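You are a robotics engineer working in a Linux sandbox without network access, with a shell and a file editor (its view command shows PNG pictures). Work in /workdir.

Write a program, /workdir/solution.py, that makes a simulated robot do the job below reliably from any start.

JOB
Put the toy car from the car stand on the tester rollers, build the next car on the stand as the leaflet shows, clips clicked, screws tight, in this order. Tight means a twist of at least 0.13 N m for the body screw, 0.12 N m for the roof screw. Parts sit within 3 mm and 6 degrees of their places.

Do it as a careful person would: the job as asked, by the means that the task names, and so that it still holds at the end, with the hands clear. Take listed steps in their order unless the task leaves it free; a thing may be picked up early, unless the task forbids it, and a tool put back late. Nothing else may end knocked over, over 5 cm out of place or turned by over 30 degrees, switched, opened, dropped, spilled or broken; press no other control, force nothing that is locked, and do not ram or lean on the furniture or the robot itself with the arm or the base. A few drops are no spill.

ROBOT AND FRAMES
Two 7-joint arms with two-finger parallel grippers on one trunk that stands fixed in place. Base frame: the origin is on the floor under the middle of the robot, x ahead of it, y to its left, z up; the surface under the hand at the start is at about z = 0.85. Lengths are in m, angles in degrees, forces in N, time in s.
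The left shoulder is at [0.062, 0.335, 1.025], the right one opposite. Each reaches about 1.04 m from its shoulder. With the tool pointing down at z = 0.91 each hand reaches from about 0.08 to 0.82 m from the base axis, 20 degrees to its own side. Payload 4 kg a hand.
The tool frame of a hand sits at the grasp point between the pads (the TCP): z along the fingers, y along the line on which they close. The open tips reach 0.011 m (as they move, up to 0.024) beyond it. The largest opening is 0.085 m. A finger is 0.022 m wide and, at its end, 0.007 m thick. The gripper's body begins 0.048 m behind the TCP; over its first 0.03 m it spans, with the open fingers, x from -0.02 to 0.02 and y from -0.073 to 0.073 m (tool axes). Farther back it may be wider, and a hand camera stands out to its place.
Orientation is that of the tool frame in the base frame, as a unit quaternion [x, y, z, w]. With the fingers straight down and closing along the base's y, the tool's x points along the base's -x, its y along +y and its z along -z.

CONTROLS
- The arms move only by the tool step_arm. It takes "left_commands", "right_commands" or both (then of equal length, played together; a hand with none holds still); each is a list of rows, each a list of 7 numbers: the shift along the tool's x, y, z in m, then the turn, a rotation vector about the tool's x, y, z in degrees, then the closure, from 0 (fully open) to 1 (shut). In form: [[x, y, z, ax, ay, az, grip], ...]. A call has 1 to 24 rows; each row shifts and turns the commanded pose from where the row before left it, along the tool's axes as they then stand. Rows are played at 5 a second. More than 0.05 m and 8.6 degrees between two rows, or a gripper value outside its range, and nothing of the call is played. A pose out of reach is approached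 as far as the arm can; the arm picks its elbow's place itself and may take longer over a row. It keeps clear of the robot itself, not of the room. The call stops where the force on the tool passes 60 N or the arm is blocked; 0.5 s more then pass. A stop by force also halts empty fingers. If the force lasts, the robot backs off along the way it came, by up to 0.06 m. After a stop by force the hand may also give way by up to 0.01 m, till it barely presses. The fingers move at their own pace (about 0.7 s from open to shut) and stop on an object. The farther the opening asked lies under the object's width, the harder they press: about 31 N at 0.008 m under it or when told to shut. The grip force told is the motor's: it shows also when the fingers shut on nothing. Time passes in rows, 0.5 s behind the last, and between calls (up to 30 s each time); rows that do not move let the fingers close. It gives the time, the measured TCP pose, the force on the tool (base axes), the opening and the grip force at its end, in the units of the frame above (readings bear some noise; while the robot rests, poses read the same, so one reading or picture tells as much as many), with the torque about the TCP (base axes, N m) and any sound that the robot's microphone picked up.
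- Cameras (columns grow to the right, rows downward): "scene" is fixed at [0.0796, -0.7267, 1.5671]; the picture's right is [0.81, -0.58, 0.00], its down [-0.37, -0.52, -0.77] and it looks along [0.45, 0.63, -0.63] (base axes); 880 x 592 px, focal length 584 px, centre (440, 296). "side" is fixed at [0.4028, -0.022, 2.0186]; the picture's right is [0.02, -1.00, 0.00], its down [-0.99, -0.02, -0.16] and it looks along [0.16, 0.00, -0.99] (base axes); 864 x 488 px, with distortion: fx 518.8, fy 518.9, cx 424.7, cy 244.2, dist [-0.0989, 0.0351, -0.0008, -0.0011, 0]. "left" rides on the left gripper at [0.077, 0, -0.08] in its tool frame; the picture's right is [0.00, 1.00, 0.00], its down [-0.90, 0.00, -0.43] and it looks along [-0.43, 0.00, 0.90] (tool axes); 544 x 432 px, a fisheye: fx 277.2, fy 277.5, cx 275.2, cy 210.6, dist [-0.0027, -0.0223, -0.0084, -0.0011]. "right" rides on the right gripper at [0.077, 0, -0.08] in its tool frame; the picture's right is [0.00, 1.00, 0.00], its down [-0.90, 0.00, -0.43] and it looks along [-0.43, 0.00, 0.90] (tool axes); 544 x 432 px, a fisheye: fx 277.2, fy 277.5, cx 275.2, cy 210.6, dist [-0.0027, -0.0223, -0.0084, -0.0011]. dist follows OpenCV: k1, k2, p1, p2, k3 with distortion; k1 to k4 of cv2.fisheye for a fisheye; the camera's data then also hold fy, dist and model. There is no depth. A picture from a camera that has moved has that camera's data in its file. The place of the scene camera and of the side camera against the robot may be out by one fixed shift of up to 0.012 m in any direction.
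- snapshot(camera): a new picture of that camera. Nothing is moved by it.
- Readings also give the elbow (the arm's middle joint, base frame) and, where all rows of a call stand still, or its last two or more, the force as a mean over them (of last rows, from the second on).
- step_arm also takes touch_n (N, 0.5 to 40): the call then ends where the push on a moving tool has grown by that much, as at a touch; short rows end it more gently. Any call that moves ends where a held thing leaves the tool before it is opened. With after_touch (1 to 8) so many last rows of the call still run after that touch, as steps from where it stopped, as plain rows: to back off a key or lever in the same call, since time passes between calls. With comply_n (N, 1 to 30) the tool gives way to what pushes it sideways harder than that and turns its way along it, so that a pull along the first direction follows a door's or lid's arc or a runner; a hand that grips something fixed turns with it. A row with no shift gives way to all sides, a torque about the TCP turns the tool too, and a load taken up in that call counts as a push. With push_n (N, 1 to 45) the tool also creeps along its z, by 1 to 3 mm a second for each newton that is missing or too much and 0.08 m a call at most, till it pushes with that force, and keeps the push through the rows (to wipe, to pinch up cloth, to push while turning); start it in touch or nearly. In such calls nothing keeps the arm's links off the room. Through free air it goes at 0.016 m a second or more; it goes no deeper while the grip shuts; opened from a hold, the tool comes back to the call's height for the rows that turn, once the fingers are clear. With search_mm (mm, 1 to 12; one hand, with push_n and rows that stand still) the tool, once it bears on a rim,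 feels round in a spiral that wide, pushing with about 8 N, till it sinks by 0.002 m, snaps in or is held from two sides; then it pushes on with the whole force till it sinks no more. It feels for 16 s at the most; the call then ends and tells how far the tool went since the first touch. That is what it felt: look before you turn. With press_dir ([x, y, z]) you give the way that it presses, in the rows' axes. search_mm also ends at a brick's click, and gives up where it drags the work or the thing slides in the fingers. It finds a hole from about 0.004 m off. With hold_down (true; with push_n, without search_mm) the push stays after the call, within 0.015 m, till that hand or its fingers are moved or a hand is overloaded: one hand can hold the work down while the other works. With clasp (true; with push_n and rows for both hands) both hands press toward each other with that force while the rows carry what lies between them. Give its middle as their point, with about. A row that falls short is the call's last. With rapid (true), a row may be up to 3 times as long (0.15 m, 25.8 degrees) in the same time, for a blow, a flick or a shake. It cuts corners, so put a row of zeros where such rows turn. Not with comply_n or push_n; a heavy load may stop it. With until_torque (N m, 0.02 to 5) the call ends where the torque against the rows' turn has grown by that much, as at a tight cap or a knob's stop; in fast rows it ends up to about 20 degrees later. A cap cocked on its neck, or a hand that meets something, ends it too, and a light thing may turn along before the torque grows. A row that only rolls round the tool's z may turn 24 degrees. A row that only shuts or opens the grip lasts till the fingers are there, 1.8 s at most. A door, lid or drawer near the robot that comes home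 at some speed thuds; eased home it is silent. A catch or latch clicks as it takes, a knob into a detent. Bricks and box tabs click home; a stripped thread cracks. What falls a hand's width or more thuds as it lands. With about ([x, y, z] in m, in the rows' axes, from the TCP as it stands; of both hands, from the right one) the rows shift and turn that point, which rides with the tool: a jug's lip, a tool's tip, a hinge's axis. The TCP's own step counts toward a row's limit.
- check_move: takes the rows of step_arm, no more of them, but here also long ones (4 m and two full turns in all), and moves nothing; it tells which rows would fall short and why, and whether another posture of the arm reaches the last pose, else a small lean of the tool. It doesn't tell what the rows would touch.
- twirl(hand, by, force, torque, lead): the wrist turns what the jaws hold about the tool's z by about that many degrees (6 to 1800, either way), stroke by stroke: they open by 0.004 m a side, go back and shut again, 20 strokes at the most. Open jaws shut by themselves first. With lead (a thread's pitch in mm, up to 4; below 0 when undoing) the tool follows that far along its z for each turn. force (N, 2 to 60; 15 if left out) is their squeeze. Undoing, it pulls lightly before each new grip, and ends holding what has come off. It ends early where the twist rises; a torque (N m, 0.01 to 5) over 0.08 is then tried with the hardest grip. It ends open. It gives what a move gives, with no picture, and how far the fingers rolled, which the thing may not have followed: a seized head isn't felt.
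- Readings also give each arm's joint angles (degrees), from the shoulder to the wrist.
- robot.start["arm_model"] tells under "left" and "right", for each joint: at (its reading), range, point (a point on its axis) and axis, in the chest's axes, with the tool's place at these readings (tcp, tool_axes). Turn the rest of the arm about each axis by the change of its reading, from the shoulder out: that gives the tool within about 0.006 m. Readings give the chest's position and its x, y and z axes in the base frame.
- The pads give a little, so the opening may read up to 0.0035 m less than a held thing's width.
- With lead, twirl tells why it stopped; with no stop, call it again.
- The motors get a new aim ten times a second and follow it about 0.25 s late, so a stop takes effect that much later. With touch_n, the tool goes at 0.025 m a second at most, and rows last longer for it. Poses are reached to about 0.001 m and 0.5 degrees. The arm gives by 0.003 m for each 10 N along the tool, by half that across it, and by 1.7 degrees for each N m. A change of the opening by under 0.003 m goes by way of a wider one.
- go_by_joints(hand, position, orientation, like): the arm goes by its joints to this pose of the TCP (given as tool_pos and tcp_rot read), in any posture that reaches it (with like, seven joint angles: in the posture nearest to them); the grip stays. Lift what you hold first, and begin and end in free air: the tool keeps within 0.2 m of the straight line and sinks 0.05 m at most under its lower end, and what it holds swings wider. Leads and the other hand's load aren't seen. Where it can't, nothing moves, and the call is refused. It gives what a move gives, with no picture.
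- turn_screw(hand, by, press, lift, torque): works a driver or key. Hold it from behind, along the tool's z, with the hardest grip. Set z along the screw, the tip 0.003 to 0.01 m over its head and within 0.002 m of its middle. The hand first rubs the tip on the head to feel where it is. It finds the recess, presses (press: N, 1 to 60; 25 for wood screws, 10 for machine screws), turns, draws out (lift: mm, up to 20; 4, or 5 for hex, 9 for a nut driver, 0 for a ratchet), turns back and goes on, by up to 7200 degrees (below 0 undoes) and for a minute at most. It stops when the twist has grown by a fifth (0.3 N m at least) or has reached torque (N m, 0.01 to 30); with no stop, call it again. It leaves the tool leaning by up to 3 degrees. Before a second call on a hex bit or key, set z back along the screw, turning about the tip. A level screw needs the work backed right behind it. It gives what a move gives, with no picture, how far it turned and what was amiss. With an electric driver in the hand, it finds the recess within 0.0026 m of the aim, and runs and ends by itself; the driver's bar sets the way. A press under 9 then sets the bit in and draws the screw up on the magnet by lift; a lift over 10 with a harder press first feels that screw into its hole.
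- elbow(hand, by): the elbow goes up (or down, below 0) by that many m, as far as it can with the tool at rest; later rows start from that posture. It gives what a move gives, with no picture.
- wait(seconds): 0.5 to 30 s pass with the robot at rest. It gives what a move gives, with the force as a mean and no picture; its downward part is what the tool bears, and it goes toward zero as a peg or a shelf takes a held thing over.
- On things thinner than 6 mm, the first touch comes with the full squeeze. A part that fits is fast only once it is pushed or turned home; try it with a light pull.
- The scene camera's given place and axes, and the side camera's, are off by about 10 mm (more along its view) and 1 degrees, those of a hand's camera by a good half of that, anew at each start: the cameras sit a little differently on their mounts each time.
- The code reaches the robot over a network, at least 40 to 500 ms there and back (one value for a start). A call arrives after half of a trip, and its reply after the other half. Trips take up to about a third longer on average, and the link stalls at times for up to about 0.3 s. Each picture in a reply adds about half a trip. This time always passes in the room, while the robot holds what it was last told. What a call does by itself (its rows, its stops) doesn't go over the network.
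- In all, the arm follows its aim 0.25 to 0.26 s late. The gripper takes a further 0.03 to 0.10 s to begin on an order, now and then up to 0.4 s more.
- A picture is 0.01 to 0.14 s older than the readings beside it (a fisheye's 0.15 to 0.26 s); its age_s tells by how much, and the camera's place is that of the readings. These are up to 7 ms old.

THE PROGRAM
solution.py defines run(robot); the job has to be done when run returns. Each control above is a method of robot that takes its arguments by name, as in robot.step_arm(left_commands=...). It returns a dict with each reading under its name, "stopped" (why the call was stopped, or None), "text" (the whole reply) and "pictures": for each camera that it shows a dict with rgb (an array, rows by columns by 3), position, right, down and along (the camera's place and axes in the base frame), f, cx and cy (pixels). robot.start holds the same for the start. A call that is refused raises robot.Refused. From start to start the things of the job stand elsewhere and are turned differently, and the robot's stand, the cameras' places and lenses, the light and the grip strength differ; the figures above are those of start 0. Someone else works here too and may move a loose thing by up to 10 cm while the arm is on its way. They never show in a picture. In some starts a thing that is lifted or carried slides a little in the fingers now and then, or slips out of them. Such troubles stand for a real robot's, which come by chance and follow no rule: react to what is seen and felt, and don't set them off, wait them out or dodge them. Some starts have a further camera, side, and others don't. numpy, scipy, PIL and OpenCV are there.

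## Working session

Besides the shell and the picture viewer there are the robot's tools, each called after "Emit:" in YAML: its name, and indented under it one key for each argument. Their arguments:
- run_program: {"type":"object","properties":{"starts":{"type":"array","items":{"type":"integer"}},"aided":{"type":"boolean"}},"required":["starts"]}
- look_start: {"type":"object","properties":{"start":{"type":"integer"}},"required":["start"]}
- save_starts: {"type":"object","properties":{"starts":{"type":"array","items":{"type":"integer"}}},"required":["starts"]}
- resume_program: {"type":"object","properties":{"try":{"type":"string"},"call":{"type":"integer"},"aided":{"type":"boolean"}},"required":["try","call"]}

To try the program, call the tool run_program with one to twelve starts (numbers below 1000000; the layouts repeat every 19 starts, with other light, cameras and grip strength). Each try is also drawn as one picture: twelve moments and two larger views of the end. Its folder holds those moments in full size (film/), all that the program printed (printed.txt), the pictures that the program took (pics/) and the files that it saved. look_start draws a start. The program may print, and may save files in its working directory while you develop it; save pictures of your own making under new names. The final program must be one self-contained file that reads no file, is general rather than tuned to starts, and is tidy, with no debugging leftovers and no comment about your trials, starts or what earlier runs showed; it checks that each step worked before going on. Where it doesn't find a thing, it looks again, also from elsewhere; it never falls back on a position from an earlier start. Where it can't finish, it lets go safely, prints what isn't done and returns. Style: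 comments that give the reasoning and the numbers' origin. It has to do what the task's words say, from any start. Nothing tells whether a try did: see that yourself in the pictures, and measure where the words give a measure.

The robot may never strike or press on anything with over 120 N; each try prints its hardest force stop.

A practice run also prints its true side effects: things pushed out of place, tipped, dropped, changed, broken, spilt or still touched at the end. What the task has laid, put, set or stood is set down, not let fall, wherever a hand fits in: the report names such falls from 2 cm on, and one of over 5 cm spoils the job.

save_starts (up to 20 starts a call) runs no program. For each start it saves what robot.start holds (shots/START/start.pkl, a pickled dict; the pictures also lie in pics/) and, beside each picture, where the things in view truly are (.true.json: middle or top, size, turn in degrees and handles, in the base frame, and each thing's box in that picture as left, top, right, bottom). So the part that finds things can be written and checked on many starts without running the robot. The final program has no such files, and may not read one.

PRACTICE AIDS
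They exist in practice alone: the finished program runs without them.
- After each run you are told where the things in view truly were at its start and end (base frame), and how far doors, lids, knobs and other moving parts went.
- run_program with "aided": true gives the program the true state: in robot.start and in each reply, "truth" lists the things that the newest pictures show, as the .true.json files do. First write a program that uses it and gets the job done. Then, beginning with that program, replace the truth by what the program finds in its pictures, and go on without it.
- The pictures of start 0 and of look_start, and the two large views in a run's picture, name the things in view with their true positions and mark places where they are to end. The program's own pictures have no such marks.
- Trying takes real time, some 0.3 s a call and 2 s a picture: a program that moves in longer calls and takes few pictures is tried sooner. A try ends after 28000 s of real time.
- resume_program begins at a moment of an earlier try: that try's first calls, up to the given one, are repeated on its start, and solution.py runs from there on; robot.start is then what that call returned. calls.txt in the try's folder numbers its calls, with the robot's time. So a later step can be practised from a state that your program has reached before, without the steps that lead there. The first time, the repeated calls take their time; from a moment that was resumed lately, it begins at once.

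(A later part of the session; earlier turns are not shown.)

```bash
cd /workdir; free -m; ls runs | grep 019; for s in 38 39 40 41 43; do echo "-- $s"; ls runs/019_start$s 2>/dev/null | grep -v pkl | tr '\n' ' '; tail -3 runs/019_start$s/log.txt 2>/dev/null | cut -c1-200; cat runs/019_start$s/printed.txt 2>/dev/null | tail -3; done; dmesg 2>/dev/null | tail -5; ps aux --sort=-rss | head -5 | cut -c1-200
```

```text
               total        used        free      shared  buff/cache   available
Mem:            3984         303        3757          13          95        3681
Swap:              0           0           0
019_start38
019_start39
019_start40
019_start41
019_start42
019_start43
019_start44
019_start45
019_start46
019_start47
019_start48
019_start49
-- 38
log.txt pics printed.txt solution.py   FIND chassis 0.51 [398.8 -15.7 863.4] y-0.1
  FIND front axle 0.54 [ 488.8 -110.2  868.9] y-0.3
  FIND ballast ring 0.59 [ 450.7 -439.5  849. ] y1.3
-- 39
calls.txt film film.png log.txt pics printed.txt solution.py   FIND chassis 0.49 [398.6  84.2 863.1] y0.1
  FIND front axle 0.53 [488.9 -10.  868.9] y-0.1
  FIND ballast ring 0.72 [318.4 183.6 849.8] y5.6
-- 40
log.txt pics printed.txt solution.py   FIND chassis 0.52 [348.8  34.5 863.4] y-0.2 t1.1
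  FIND front axle 0.51 [438.8 -60.  868.9] y0.7
  FIND ballast ring 0.63 [454.6 231.6 849.5] y3.2
-- 41
log.txt pics printed.txt solution.py   FIND chassis 0.53 [420.1 136.4 863.4] y-167.3 t1.3
  FIND front axle 0.59 [489.4  -9.9 868.7] y-0.1
  FIND ballast ring 0.74 [ 326.5 -255.   850.2] y0.5
-- 43
log.txt pics printed.txt solution.py   FIND roof 0.80 [ 348.9 -322.4  865.4] y0.1
  FIND chassis 0.55 [348.7  34.5 863.6] y-0.1 t0.8
  FIND front axle 0.54 [438.8 -59.9 868.7] y0.1
USER       PID %CPU %MEM    VSZ   RSS TTY      STAT START   TIME COMMAND
root         1  0.3  0.3  66228 13724 ?        S<Ll Dec22   1:45 /process_api --firecracker-init --addr 0.0.0.0:2024 --max-ws-buffer-size 32768 --block-local-connections --log-vsock-port 5002 --contro
agent    16559  0.0  0.1   7112  4220 ?        R    03:34   0:00 ps aux --sort=-rss
agent    16561  0.0  0.0   7696  3376 ?        S    03:34   0:00 cut -c1-200
```

```bash
cd /workdir; grep -v "^#" runs/019_start42/log.txt | cut -c1-175 | head -120
```

```text
== old car at #0 0s real 0
  MOUNT [ 2.8  1.8 -2.2] 364
  MOUNT [-10.    6.3  10.1] 707
  FIND tester 0.52 [786.6 -65.5 850. ] y-90.0 t0.3
  FIND driver 0.36 [ 635.6 -213.1  850. ] y12.1
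  FIND old car 0.54 [587.1 241.7 890.3] y-35.2
  FIND motor axle 0.62 [ 438.9 -125.1  868.8] y0.1
  FIND horn 0.67 [472.8 -12.2 853.6] y172.3 | 0.41 [ 523.9 -163.5  856.8] y-1.7
  FIND left seat 0.55 [ 266.1 -279.6  849.2] y-84.4 | 0.36 [ 345.4 -394.8  846.1] y-44.2
  FIND left seat 0.36 [ 345.4 -394.8  846.1] y-44.2
  FIND dashboard 0.50 [ 269.7 -213.5  849.4] y121.9
  FIND body 0.56 [ 441.  -265.7  854. ] y-0.1
  FIND front body screw 0.80 [496.  -58.1 849.2] y-1.2 | 0.77 [449.9 188.5 849.3] y3.1
  FIND front body screw 0.77 [449.9 188.5 849.3] y3.1
  FIND roof 0.80 [ 348.9 -322.8  865.4] y-0.0
  FIND chassis 0.53 [348.7  34.5 863.6] y-0.2 t0.3
  FIND front axle 0.54 [438.6 -60.1 868.9] y-0.4
  FIND ballast ring 0.85 [ 333.  -243.3  853.9] y4.1
  FIND roof screw 0.76 [434.9 -91.  853.2] y1.9
  STUDY old car 0.43 [587.  241.3 890.8] y-35.0 from [ 0.2 -0.4  0.5] y0.2 n2 <true-est [-0.4  0.6 -2.8] y0 t0>
  PLAN right g0 c0.4 final
  FIT confirm old car q0.62 moved [-0.1 -0.4 -0. ] r[-0.  -0.  -0.2] <true-est [-0.3  1.  -2.8] y0 t0>
  COL confirm 0.42
  FIT confirm old car q0.60 moved [-0.1 -0.1  0. ] r[-0.  -0.  -0.1] <true-est [-0.4  0.7 -2.8] y0 t0>
  FIT in_hand old car q0.56 moved [-0.  -0.4  1.7] r[-0.8 -0.   0. ] <true-est [-0.2  1.4 -4.7] y0 t0>
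  HOLD <true-est [ 0.1  1.8 -3.4] y-0 t1>
  FIT in_hand old car q0.57 moved [-0.  -1.   1.2] r[-2.5 -0.   0. ] <true-est [ 0.1  3.5 -6.2] y-0 t1>
  SLIP [-0.  -2.2  1.2] y0.0 t2.5
  PRESS old car False [-0.2 -0.4  8.8] 
  PRESS old car False [0.1 0.9 9. ] 
  PRESS old car False [ 0.1 -2.3  7.4] 
  PRESS old car False [ 1.6 -1.2  7.9] 
  PRESS old car False [-1.2 -1.9  7.6] 
  PRESS old car False [2.  1.2 9. ] 
  PRESS old car False [-1.2 -2.2  7.5] 
  PRESS old car False [ 2.  -2.   7.9] 
  PRESS old car False [-1.2  0.2  8.8] 
  PRESS old car False [0.5 1.1 8.8] 
  PRESS old car False [-0.1 -3.5  6.1] 
  PRESS old car False [ 2.7 -0.4  8. ] 
  PRESS old car False [-2.4 -0.8  7.5] 
  TROUBLE it did not go in
  STUDY old car 0.39 [588.  241.8 890. ] y-35.3 t0.3 from [-0.5  0.7 -4. ] y-0.3 n2 <true-est [-0. -0. -2.] y0 t0>
  PLAN right g0 c0.4 final
  FIT confirm old car q0.60 moved [ 0.2 -1.1  0.2] r[ 0.   0.  -0.1] <true-est [-0.2  1.1 -2.2] y0 t0>
  COL confirm 0.42
  FIT confirm old car q0.51 moved [ 0.3 -0.3  0.3] r[0.  0.  0.3] <true-est [-0.3  0.3 -2.3] y0 t0>
  FIT in_hand old car q0.76 moved [-0.   1.5  0.9] r[ 4.7 -0.  -0. ] <true-est [-0.2 -1.4 -3.1] y-0 t0>
  HOLD <true-est [-0.1  0.4 -3.2] y-0 t1>
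  FIT in_hand old car q0.76 moved [0.  0.1 0. ] r[ 0.3  0.  -0. ] <true-est [-0.1 -1.5 -3.9] y-0 t1>
  PRESS old car True [-0.5 -0.9  3.3] 
  FIT check_place old car q0.37 moved [-0.1  0.4  0. ] r[-0.  -0.  -0.1] <true-est [-1.  -1.7  0. ] y0 t0>
  COL check_place 0.42
== chassis at #144 418s real 1449
  STUDY chassis 0.45 [348.7  34.1 863.8] y-0.0 t1.3 from [-0.  -0.4  0.2] y0.1 t1.0 n2 <true-est [0.7 0.8 0.2] y0 t0>
  PLAN left g0 c1.6 final
  FIT confirm chassis q0.53 moved [ 0.3  0.3 -0.2] r[1.3 0.8 0.1] <true-est [0.4 0.5 0.4] y-0 t0>
  COL confirm 0.84
  FIT confirm chassis q0.51 moved [0.1 0.1 0.1] r[ 0.1  0.2 -0. ] <true-est [0.6 0.8 0.1] y0 t0>
  FIT in_hand chassis q0.52 moved [-0.2  0.2 -0.1] r[-0.2  0.  -0. ] <true-est [0.1 0.5 0.2] y0 t0>
  HOLD <true-est [-0.5  0.5  0.9] y0 t0>
  FIT in_hand chassis q0.54 moved [-0.   0.  -0.2] r[ 0.1  0.  -0. ] <true-est [-0.3  0.2  1.2] y0 t0>
  PRESS chassis True [ 0.4 -0.3 -0.1] 
  FIT check_place chassis q0.60 moved [ 0.3 -0.1 -0. ] r[-0.   0.  -0.1] <true-est [-0.4  0.2  0.7] y0 t0>
  COL check_place 0.81
== motor axle at #166 478s real 1582
  STUDY motor axle 0.54 [ 438.7 -125.1  868.9] y-1.0 from [-0.2 -0.   0.1] y-1.2 n2 <true-est [ 0.3 -3.8  6.1] y1 t0>
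  PLAN left g0 c1.6 final
  FIT confirm motor axle q0.56 moved [-0.   0.6 -0. ] r[0.  0.  1.6] <true-est [ 0.2 -4.4  6.2] y-1 t0>
  COL confirm 0.90
  FIT confirm motor axle q0.57 moved [0.  0.1 0.1] r[ 0. -0.  0.] <true-est [ 0.3 -3.9  6. ] y1 t0>
  FIT in_hand motor axle q0.52 moved [-0.  -0.2  2.6] r[ 2.9 -0.   0. ] <true-est [ 0.3 -3.6  3.6] y1 t0>
  TROUBLE it slipped out of the fingers
  STUDY motor axle 0.22 [ 449.1 -113.8  856.9] y-0.2 from [10.1 11.   6.9] y-0.2 n2 <true-est [ -9.1 -14.3  18.1] y0 t0>
  FIND motor axle 0.57 [ 440.2 -124.3  869.7] y0.1
  STUDY motor axle 0.55 [ 439.7 -124.4  869. ] y-0.8 from [-0.4 -0.2 -0.7] y-0.9 n2 <true-est [ 0.3 -3.6  6. ] y1 t0>
  PLAN left g0 c1.6 final
  FIT confirm motor axle q0.59 moved [-0.   0.2  0. ] r[-0.  -0.   0.7] <true-est [ 0.3 -3.7  6. ] y0 t0>
  COL confirm 0.89
  FIT confirm motor axle q0.59 moved [-0.  0.  0.] r[ 0. -0.  0.] <true-est [ 0.3 -3.6  5.9] y1 t0>
  FIT in_hand motor axle q0.55 moved [-0.  -0.2  2.2] r[ 3.1 -0.   0. ] <true-est [-0.2 -3.3  3.9] y1 t0>
  TROUBLE it slipped out of the fingers
  STUDY motor axle 0.22 [ 449.4 -116.1  857.1] y-0.9 from [9.8 8.9 7.1] y-0.9 n2 <true-est [ -9.3 -14.   17.9] y-3 t0>
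  FIND motor axle 0.60 [ 440.4 -125.9  869.7] y-3.9
  STUDY motor axle 0.55 [ 440.2 -125.6  869.1] y-5.2 from [-0.2  0.2 -0.6] y-1.2 n2 <true-est [-0.2 -4.4  5.9] y1 t0>
  PLAN left g0 c1.6 final
  FIT confirm motor axle q0.58 moved [-0.3 -0.3 -0. ] r[ 0.  -0.   1.7] <true-est [-0.  -4.1  5.9] y-1 t0>
  COL confirm 0.90
  FIT confirm motor axle q0.58 moved [-0.1 -0.1 -0. ] r[ 0.  -0.   0.2] <true-est [-0.1 -4.3  5.9] y1 t0>
  FIT in_hand motor axle q0.59 moved [-0.  -0.8  2.3] r[ 3. -0.  0.] <true-est [ 0.4 -3.3  3.8] y0 t0>
  FIT track chassis q0.53 moved [ 0.2 -0.3  0. ] r[ 0. -0.  0.] <true-est [-0.6  0.5  0.7] y0 t0>
  HOLD <true-est [ 0.2 -5.1  3.3] y-0 t1>
  FIT in_hand motor axle q0.65 moved [-0.  -0.5 -2.2] r[-3.5  0.  -0. ] <true-est [ 0.2 -3.9  3.2] y-0 t1>
  SLIP [-0.  -0.8 -2. ] y-0.0 t3.5
  PRESS motor axle True [ 0.1 -0.3  0.6] heard: snap
  FIT track chassis q0.56 moved [-0.3 -0.8  0. ] r[ 0.  -0.  -0.2] <true-est [0.3 0.5 0.6] y-0 t0>
  FIT check_place motor axle q0.62 moved [-0.   0.6  0. ] r[0.  0.  0.5] <true-est [-0.5 -4.   6.3] y-1 t0>
  COL check_place 0.88
== front axle at #237 658s real 1995
  STUDY front axle 0.51 [438.9 -60.3 868.9] y-1.4 from [ 0.3 -0.2  0. ] y-0.9 n2 <true-est [0.1 0.3 5.1] y1 t0>
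  PLAN left g0 c1.1 final
  FIT confirm front axle q0.54 moved [0.1 0.3 0.1] r[ 0.  -0.   0.2] <true-est [0.1 0.  5. ] y1 t0>
  COL confirm 0.70
  FIT confirm front axle q0.55 moved [0.  0.1 0.1] r[ 0. -0. -0.] <true-est [0.1 0.2 5. ] y1 t0>
  FIT in_hand front axle q0.55 moved [-0.1 -0.8  1.9] r[ 3.7 -0.   0. ] <true-est [-0.1  1.2  3.1] y1 t0>
  FIT track chassis q0.51 moved [ 0.3  0.6 -0. ] r[ 0.  0. -0.] <true-est [-0.  -0.1  0.6] y-0 t0>
  HOLD <true-est [-0.2  0.2  5.3] y1 t0>
  FIT in_hand front axle q0.59 moved [-0.  -0.1  0. ] r[-1.4  0.   0. ] <true-est [-0.1  1.2  3.4] y1 t0>
  PRESS front axle True [ 0.5 -0.1  0. ] heard: snap
  FIT track chassis q0.57 moved [ 0.1  0.3 -0. ] r[ 0.  -0.   0.4] <true-est [-0.7  0.4  0.6] y0 t0>
  FIT check_place front axle q0.58 moved [-0.1  0.6  0. ] r[-0.   0.   0.4] <true-est [ 0.4 -0.4  5.3] y0 t0>
  COL check_place 0.82
== horn at #260 715s real 2137
  FIND horn 0.56 [472.5 -12.  853.9] y-7.6
  STUDY horn 0.60 [473.  -12.1 853.9] y172.9 from [-0.2 -0.1  0.3] y0.7 n2 <true-est [ 0.1 -0.1  0.1] y-1 t0>
  PLAN left g3 c14.9 final
  FIT confirm horn q0.57 moved [-0.3  0.  -0. ] r[ 0.  -0.  -0.2] <true-est [0.3 0.  0.1] y179 t0>
  COL confirm 0.90
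  FIT confirm horn q0.61 moved [-0.2 -0.   0. ] r[0.  0.  0.1] <true-est [0.1 0.1 0.1] y179 t0>
  TROUBLE a finger came down on something
```

```bash
cd /workdir; wc dev/src/*.py; free -m; nproc
```

```text
  206  1068  8243 dev/src/10_geometry.py
   76   629  4212 dev/src/20_shapes.py
  237  1632 12888 dev/src/30_vision.py
   69   389  3299 dev/src/35_calibration.py
  227  1608 12198 dev/src/37_finding.py
  215  1372 10759 dev/src/40_arm.py
  167  1203  9363 dev/src/50_parts.py
  179  1236 10178 dev/src/60_bench.py
  323  1796 15067 dev/src/70_job.py
 1699 10933 86207 total
               total        used        free      shared  buff/cache   available
Mem:            3984         305        3755          13          97        3679
Swap:              0           0           0
2
```

```bash
cd /workdir; cat dev/src/00*.py dev/src/10_geometry.py dev/src/20_shapes.py 2>/dev/null
```

```text
import functools
import itertools

import cv2
import numpy as np
from scipy.optimize import least_squares
from scipy.spatial.transform import Rotation

MM = 0.001
UP = np.array([0.0, 0.0, 1.0])


# ----------------------------------------------------------------------------
# Poses are 4 x 4 matrices, in metres.
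# ----------------------------------------------------------------------------

def turn(vector):
    """The rotation matrix of a rotation vector given in degrees."""
    return Rotation.from_rotvec(np.radians(vector)).as_matrix()


def turn_vector(rot):
    return np.degrees(Rotation.from_matrix(rot).as_rotvec())


def frame(point=(0, 0, 0), rot=None, yaw=0.0):
    pose = np.eye(4)
    pose[:3, :3] = turn([0, 0, yaw]) if rot is None else rot
    pose[:3, 3] = point
    return pose


def offset(x=0.0, y=0.0, z=0.0, yaw=0.0):
    """A pose given in millimetres and degrees."""
    return frame(np.array([x, y, z]) * MM, yaw=yaw)


def inverse(pose):
    return frame(-pose[:3, :3].T @ pose[:3, 3], pose[:3, :3].T)


def apply(pose, points):
    return np.asarray(points, float) @ pose[:3, :3].T + pose[:3, 3]


def shifted(pose, shift):
    return frame(pose[:3, 3] + shift, pose[:3, :3])


def raised(pose, height):
    return shifted(pose, UP * height)


def yaw_of(pose):
    return np.degrees(np.arctan2(pose[1, 0] - pose[0, 1], pose[0, 0] + pose[1, 1]))


def tilt_of(pose):
    return np.degrees(np.arccos(np.clip(pose[2, 2], -1, 1)))


def upright(pose):
    return tilt_of(pose) < 25


def wrap(angle, period=360.0):
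    return (angle + period / 2) % period - period / 2


def unit(vectors):
    return vectors / (np.linalg.norm(vectors, axis=-1, keepdims=True) + 1e-12)


def first(pair):
    return pair[0]


def flat_distance(a, b):
    return np.hypot(a[0] - b[0], a[1] - b[1])


class Shape:
    """A thing's outline, in millimetres in its own frame.

    boxes: (x0, x1, y0, y1, z0, z1). rods: (axis, centre, radius, from, to),
    the centre given in the two other coordinates. marks: lines of points that
    show on the surface. cores: boxes that only hide what lies behind them.
    """

    STEP = 2 * MM  # between edge samples: some 4 pixels in a close view

    def __init__(self, boxes=(), rods=(), marks=(), cores=()):
        self.boxes = np.array([*boxes, *cores], float).reshape(-1, 3, 2) * MM
        self.rods = [(axis, np.array(centre) * MM, radius * MM, low * MM, high * MM)
                     for axis, centre, radius, low, high in rods]
        lines = [np.array(mark, float) * MM for mark in marks]
        self.hulls = [np.array(list(itertools.product(*box))) for box in self.boxes]
        for corners in self.hulls[:len(boxes)]:
            lines += [corners[[i, i | bit]] for i in range(8) for bit in (1, 2, 4) if not i & bit]
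        for axis, centre, radius, low, high in rods:
            rims = [np.array(circle(axis, centre, radius, end)) * MM for end in (low, high)]
            lines += rims
            self.hulls.append(np.vstack(rims))
        samples = [self._sample(line) for line in lines] or [(np.zeros((0, 3)),) * 2]
        self.points, self.tangents = (np.vstack(part) for part in zip(*samples))
        self.corners = np.vstack(self.hulls or lines)
        self.low, self.high = self.corners.min(0), self.corners.max(0)
        self.middle = (self.low + self.high) / 2
        self.radius = np.linalg.norm(self.high - self.low) / 2

    def _sample(self, line):
        legs = np.diff(line, axis=0)
        ends = np.cumsum(np.linalg.norm(legs, axis=1))
        count = max(1, int(round(ends[-1] / self.STEP)))
        at = (np.arange(count) + 0.5) * ends[-1] / count
        leg = np.searchsorted(ends, at)
        return line[leg + 1] - unit(legs[leg]) * (ends[leg] - at)[:, None], unit(legs[leg])

    def edges(self, eye):
        """Edge samples and their tangents, with the rods' flanks as seen from eye."""
        points, tangents = [self.points], [self.tangents]
        for axis, centre, radius, low, high in self.rods:
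            away = np.delete(eye, axis) - centre
            share = radius / max(np.linalg.norm(away), radius)
            along, across = unit(away), unit(np.array([-away[1], away[0]]))
            for side in (-1, 1):
                foot = centre + radius * (share * along + side * np.sqrt(1 - share ** 2) * across)
                flank = self._sample(np.array([np.insert(foot, axis, end) for end in (low, high)]))
                points.append(flank[0])
                tangents.append(flank[1])
        return np.vstack(points), np.vstack(tangents)

    def distance(self, points):
        """From each point to the solid; below 0 inside it."""
        gaps = [np.maximum(box[:, 0] - points, points - box[:, 1]) for box in self.boxes]
        for axis, centre, radius, low, high in self.rods:
            across = np.linalg.norm(np.delete(points, axis, axis=1) - centre, axis=1) - radius
            gaps.append(np.stack([across, np.maximum(low - points[:, axis], points[:, axis] - high)], 1))
        return np.min([np.linalg.norm(np.maximum(gap, 0), axis=1) + np.minimum(gap.max(1), 0) for gap in gaps], 0)

    def filling(self, step, inset=0.0):
        """Points that fill the solid, at most step apart, out to inset under its surface."""
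        def spaced(low, high):
            margin = min(inset, (high - low) / 3)
            return np.linspace(low + margin, high - margin, int(np.ceil((high - low) / step)) + 1)

        points = [point for box in self.boxes for point in itertools.product(*(spaced(*side) for side in box))]
        for axis, centre, radius, low, high in self.rods:
            angles = np.linspace(0, 2 * np.pi, max(4, int(2 * np.pi * radius / step)), endpoint=False)
            ring = centre + max(radius - inset, 0) * np.stack([np.cos(angles), np.sin(angles)], 1)
            points += [np.insert(spot, axis, level) for spot in ring for level in spaced(low, high)]
        return np.array(points)

    def crust(self):
        """Points all over the solid's surface."""
        points = self.filling(4 * MM)
        return points[self.distance(points) > -MM]

    def gap(self, pose, points, far=0.03):
        """How near the points come to the solid at pose; far at the most."""
        local = apply(inverse(pose), points)
        near = local[((local > self.low - far) & (local < self.high + far)).all(1)]
        return self.distance(near).min(initial=far)

    def lowest(self, pose):
        return apply(pose, self.corners)[:, 2].min()

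    def hides(self, eye, points, skin=0.15 * MM):
        """Which of the points the solid, shrunk by skin, hides from eye."""
        ray = points - eye
        ray[np.abs(ray) < 1e-9] = 1e-9
        near = (self.boxes[:, :, 0] + skin - eye) / ray[:, None]
        far = (self.boxes[:, :, 1] - skin - eye) / ray[:, None]
        enter, leave = np.minimum(near, far).max(2), np.maximum(near, far).min(2)
        hidden = ((enter < leave) & (enter < 1) & (leave > 0)).any(1)
        for axis, centre, radius, low, high in self.rods:
            start, way = np.delete(eye, axis) - centre, np.delete(ray, axis, axis=1)
            a, b = (way * way).sum(1), way @ start
            root = np.sqrt(np.maximum(b * b - a * (start @ start - (radius - skin) ** 2), 0))
            near = (low + skin - eye[axis]) / ray[:, axis]
            far = (high - skin - eye[axis]) / ray[:, axis]
            enter = np.maximum((-b - root) / a, np.minimum(near, far))
            leave = np.minimum((-b + root) / a, np.maximum(near, far))
            hidden |= (enter < leave) & (enter < 1) & (leave > 0)
        return hidden


def circle(axis, centre, radius, level):
    angles = np.linspace(0, 2 * np.pi, 25)
    return [np.insert(np.array(centre) + radius * np.array([np.cos(a), np.sin(a)]), axis, level)
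            for a in angles]


def block(width, length, low, high, x=0.0, y=0.0):
    return (x - width / 2, x + width / 2, y - length / 2, y + length / 2, low, high)


def lifted(marks, y, z):
    return [np.array(mark) + (0, y, z) for mark in marks]


def outline(width, length, z, x=0.0, y=0.0):
    return [(x + i * width / 2, y + j * length / 2, z)
            for i, j in ((-1, -1), (1, -1), (1, 1), (-1, 1), (-1, -1))]


# ----------------------------------------------------------------------------
# The things of the job, measured in calibrated close-up pictures. Each frame
# has its origin under the middle of the thing, y to the car's rear, z up.
# ----------------------------------------------------------------------------

DECK = 5.3  # the chassis's top face, on which the parts sit
PEG_TOP = 14.0
FRONT_POST, REAR_POST = -28.9, 65.9
PEGS = {"front axle": (0, -48.3), "dashboard": (0, -11.8), "horn": (0, 1.0),
        "left seat": (13.2, 19.5), "right seat": (-13.2, 19.5), "motor axle": (0, 47.3)}
PEG_SIZES = {"front axle": (10, 5), "dashboard": (21.5, 4), "horn": (14, 5),
             "left seat": (6.5, 6.5), "right seat": (6.5, 6.5), "motor axle": (18, 3.5)}

CHASSIS = Shape(
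    boxes=[*(block(*PEG_SIZES[name], DECK, PEG_TOP, *PEGS[name]) for name in PEGS),
           block(3, 39.3, 2, 13.5, 27.5, 1.5), block(3, 39.3, 2, 13.5, -27.5, 1.5),
           block(15, 55.3, 0, 2, 33, 1.6), block(15, 55.3, 0, 2, -33, 1.6)],
    rods=[(2, (0, FRONT_POST), 4.2, DECK, 28), (2, (0, REAR_POST), 4.2, DECK, 28)],
    marks=[*([(x, -62, DECK), (x, 71, DECK)] for x in (-25.3, 25.3)),
           *([(-18, y, 2), (18, y, 2)] for y in (-82.4, 82.4))],
    cores=[block(50, 133, 0, DECK, 0, 4.5), block(50, 164, 0, 2)])

STAND = Shape(
    boxes=[block(50, 4, -4, 7, 0, 88.3), block(50, 4, -4, 7, 0, -88.3),
           block(2, 28, -4, 4, 43.3), block(2, 28, -4, 4, -43.3)],
    marks=[*([(x, -86, 0), (x, 86, 0)] for x in (-25, 25)),
           *([(25 * i, 14 * j, 0), (42 * i, 14 * j, 0)] for i in (-1, 1) for j in (-1, 1))],
    cores=[block(50, 172, -4, 0), block(84, 28, -4, 0)])


def axle_shape(width, length, height, y):
    return Shape(boxes=[block(width, length, 0, height)],
                 rods=[(0, (y, 4), 17, 31, 41), (0, (y, 4), 17, -41, -31)])


MOTOR_AXLE = axle_shape(36, 22, 20, 4)
FRONT_AXLE = axle_shape(30, 14, 18, 0)
HORN = Shape(boxes=[block(30, 12, 0, 16)])
BALLAST = Shape(rods=[(2, (0, 0), 9.5, 0, 16)], marks=[circle(2, (0, 0), 5.5, 16)])
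SEAT = Shape(boxes=[block(19, 20, 0, 18), block(19, 5, 18, 35, 0, 7.5)])
DASHBOARD = Shape(boxes=[block(44, 9, 0, 35)], rods=[(1, (12, 27.5), 7, 6, 8.5)])
SHANK = 17.0
THREAD = 4.0  # a screw's head stands this much high when its thread first touches; the pitch is 1 mm
SCREW_HEAD = (2, (0, 0), 7.5, SHANK, 28)
SCREW = Shape(rods=[SCREW_HEAD, (2, (0, 0), 2.4, 0.2, SHANK)])

ROOF_HOLE = 6.4
ROOF_MARKS = [*([(x, -15, 7), (x, 15, 7)] for x in (-28.3, 28.3)),
              *([(-21, y, 7), (21, y, 7)] for y in (-22.6, 22.6)),
              *([(-14, y - 6.5, 7), (0, y, 7), (14, y - 6.5, 7)] for y in (-7.7, -4.9)),
              circle(2, (0, ROOF_HOLE), 3.3, 7)]
ROOF = Shape(marks=ROOF_MARKS, cores=[block(56.6, 45, 4.5, 7), block(56.6, 30, 0, 7)])

# The body is rounded, so only its windows, cabin roof and screw holes give true edges.
BODY_FOOT, BOSS_TOP, CABIN_TOP = 3.0, 37.5, 51.0  # the foot's height is over the chassis's
ROOF_PLACE = (0, 18.2, 47.0)
BODY_MARKS = [[(-24, -18, 36.6), (24, -18, 36.6)], [(-24, 50.6, 37), (24, 50.6, 37)],
              *(circle(2, (0, y), 3.3, BOSS_TOP) for y in (FRONT_POST, REAR_POST))]
BODY_CORES = [block(80, 130, 0, 24), block(56, 162, 0, 20), block(58, 130, 24, 35.5, 0, 6),
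              block(51, 45.5, 36, CABIN_TOP, 0, 15.9)]
BODY = Shape(marks=[*BODY_MARKS, outline(51, 45.5, CABIN_TOP, 0, 15.9), circle(2, (0, 24.6), 3.3, CABIN_TOP)],
             cores=BODY_CORES)
CAR = Shape(marks=[*BODY_MARKS[:2], *lifted(ROOF_MARKS[:-1], *ROOF_PLACE[1:])],
            cores=[*BODY_CORES, block(56.6, 45, 48, 54, 0, ROOF_PLACE[1])])

# The tester's frame lies on the bench, with its control box toward -y.
ROLLER_TOP = 49.0
TESTER_CORES = [block(14, 194, 0, 61, -57.5), block(14, 194, 0, 61, 57.5), block(126, 80, 0, 35, 0, -140)]
TESTER = Shape(marks=[*(outline(14, 194, 61, x) for x in (-57.5, 57.5)),
                      *([(-48, y, 46.5), (48, y, 46.5)] for y in (-73, -25.5, 25.5, 73))],
               cores=TESTER_CORES)

# The electric driver is not used, but it stands 0.21 m tall among the things.
DRIVER_CAP = (2, (0, 0), 18, 180, 208)
DRIVER = Shape(rods=[DRIVER_CAP], cores=[block(32, 32, 0, 180)])
```

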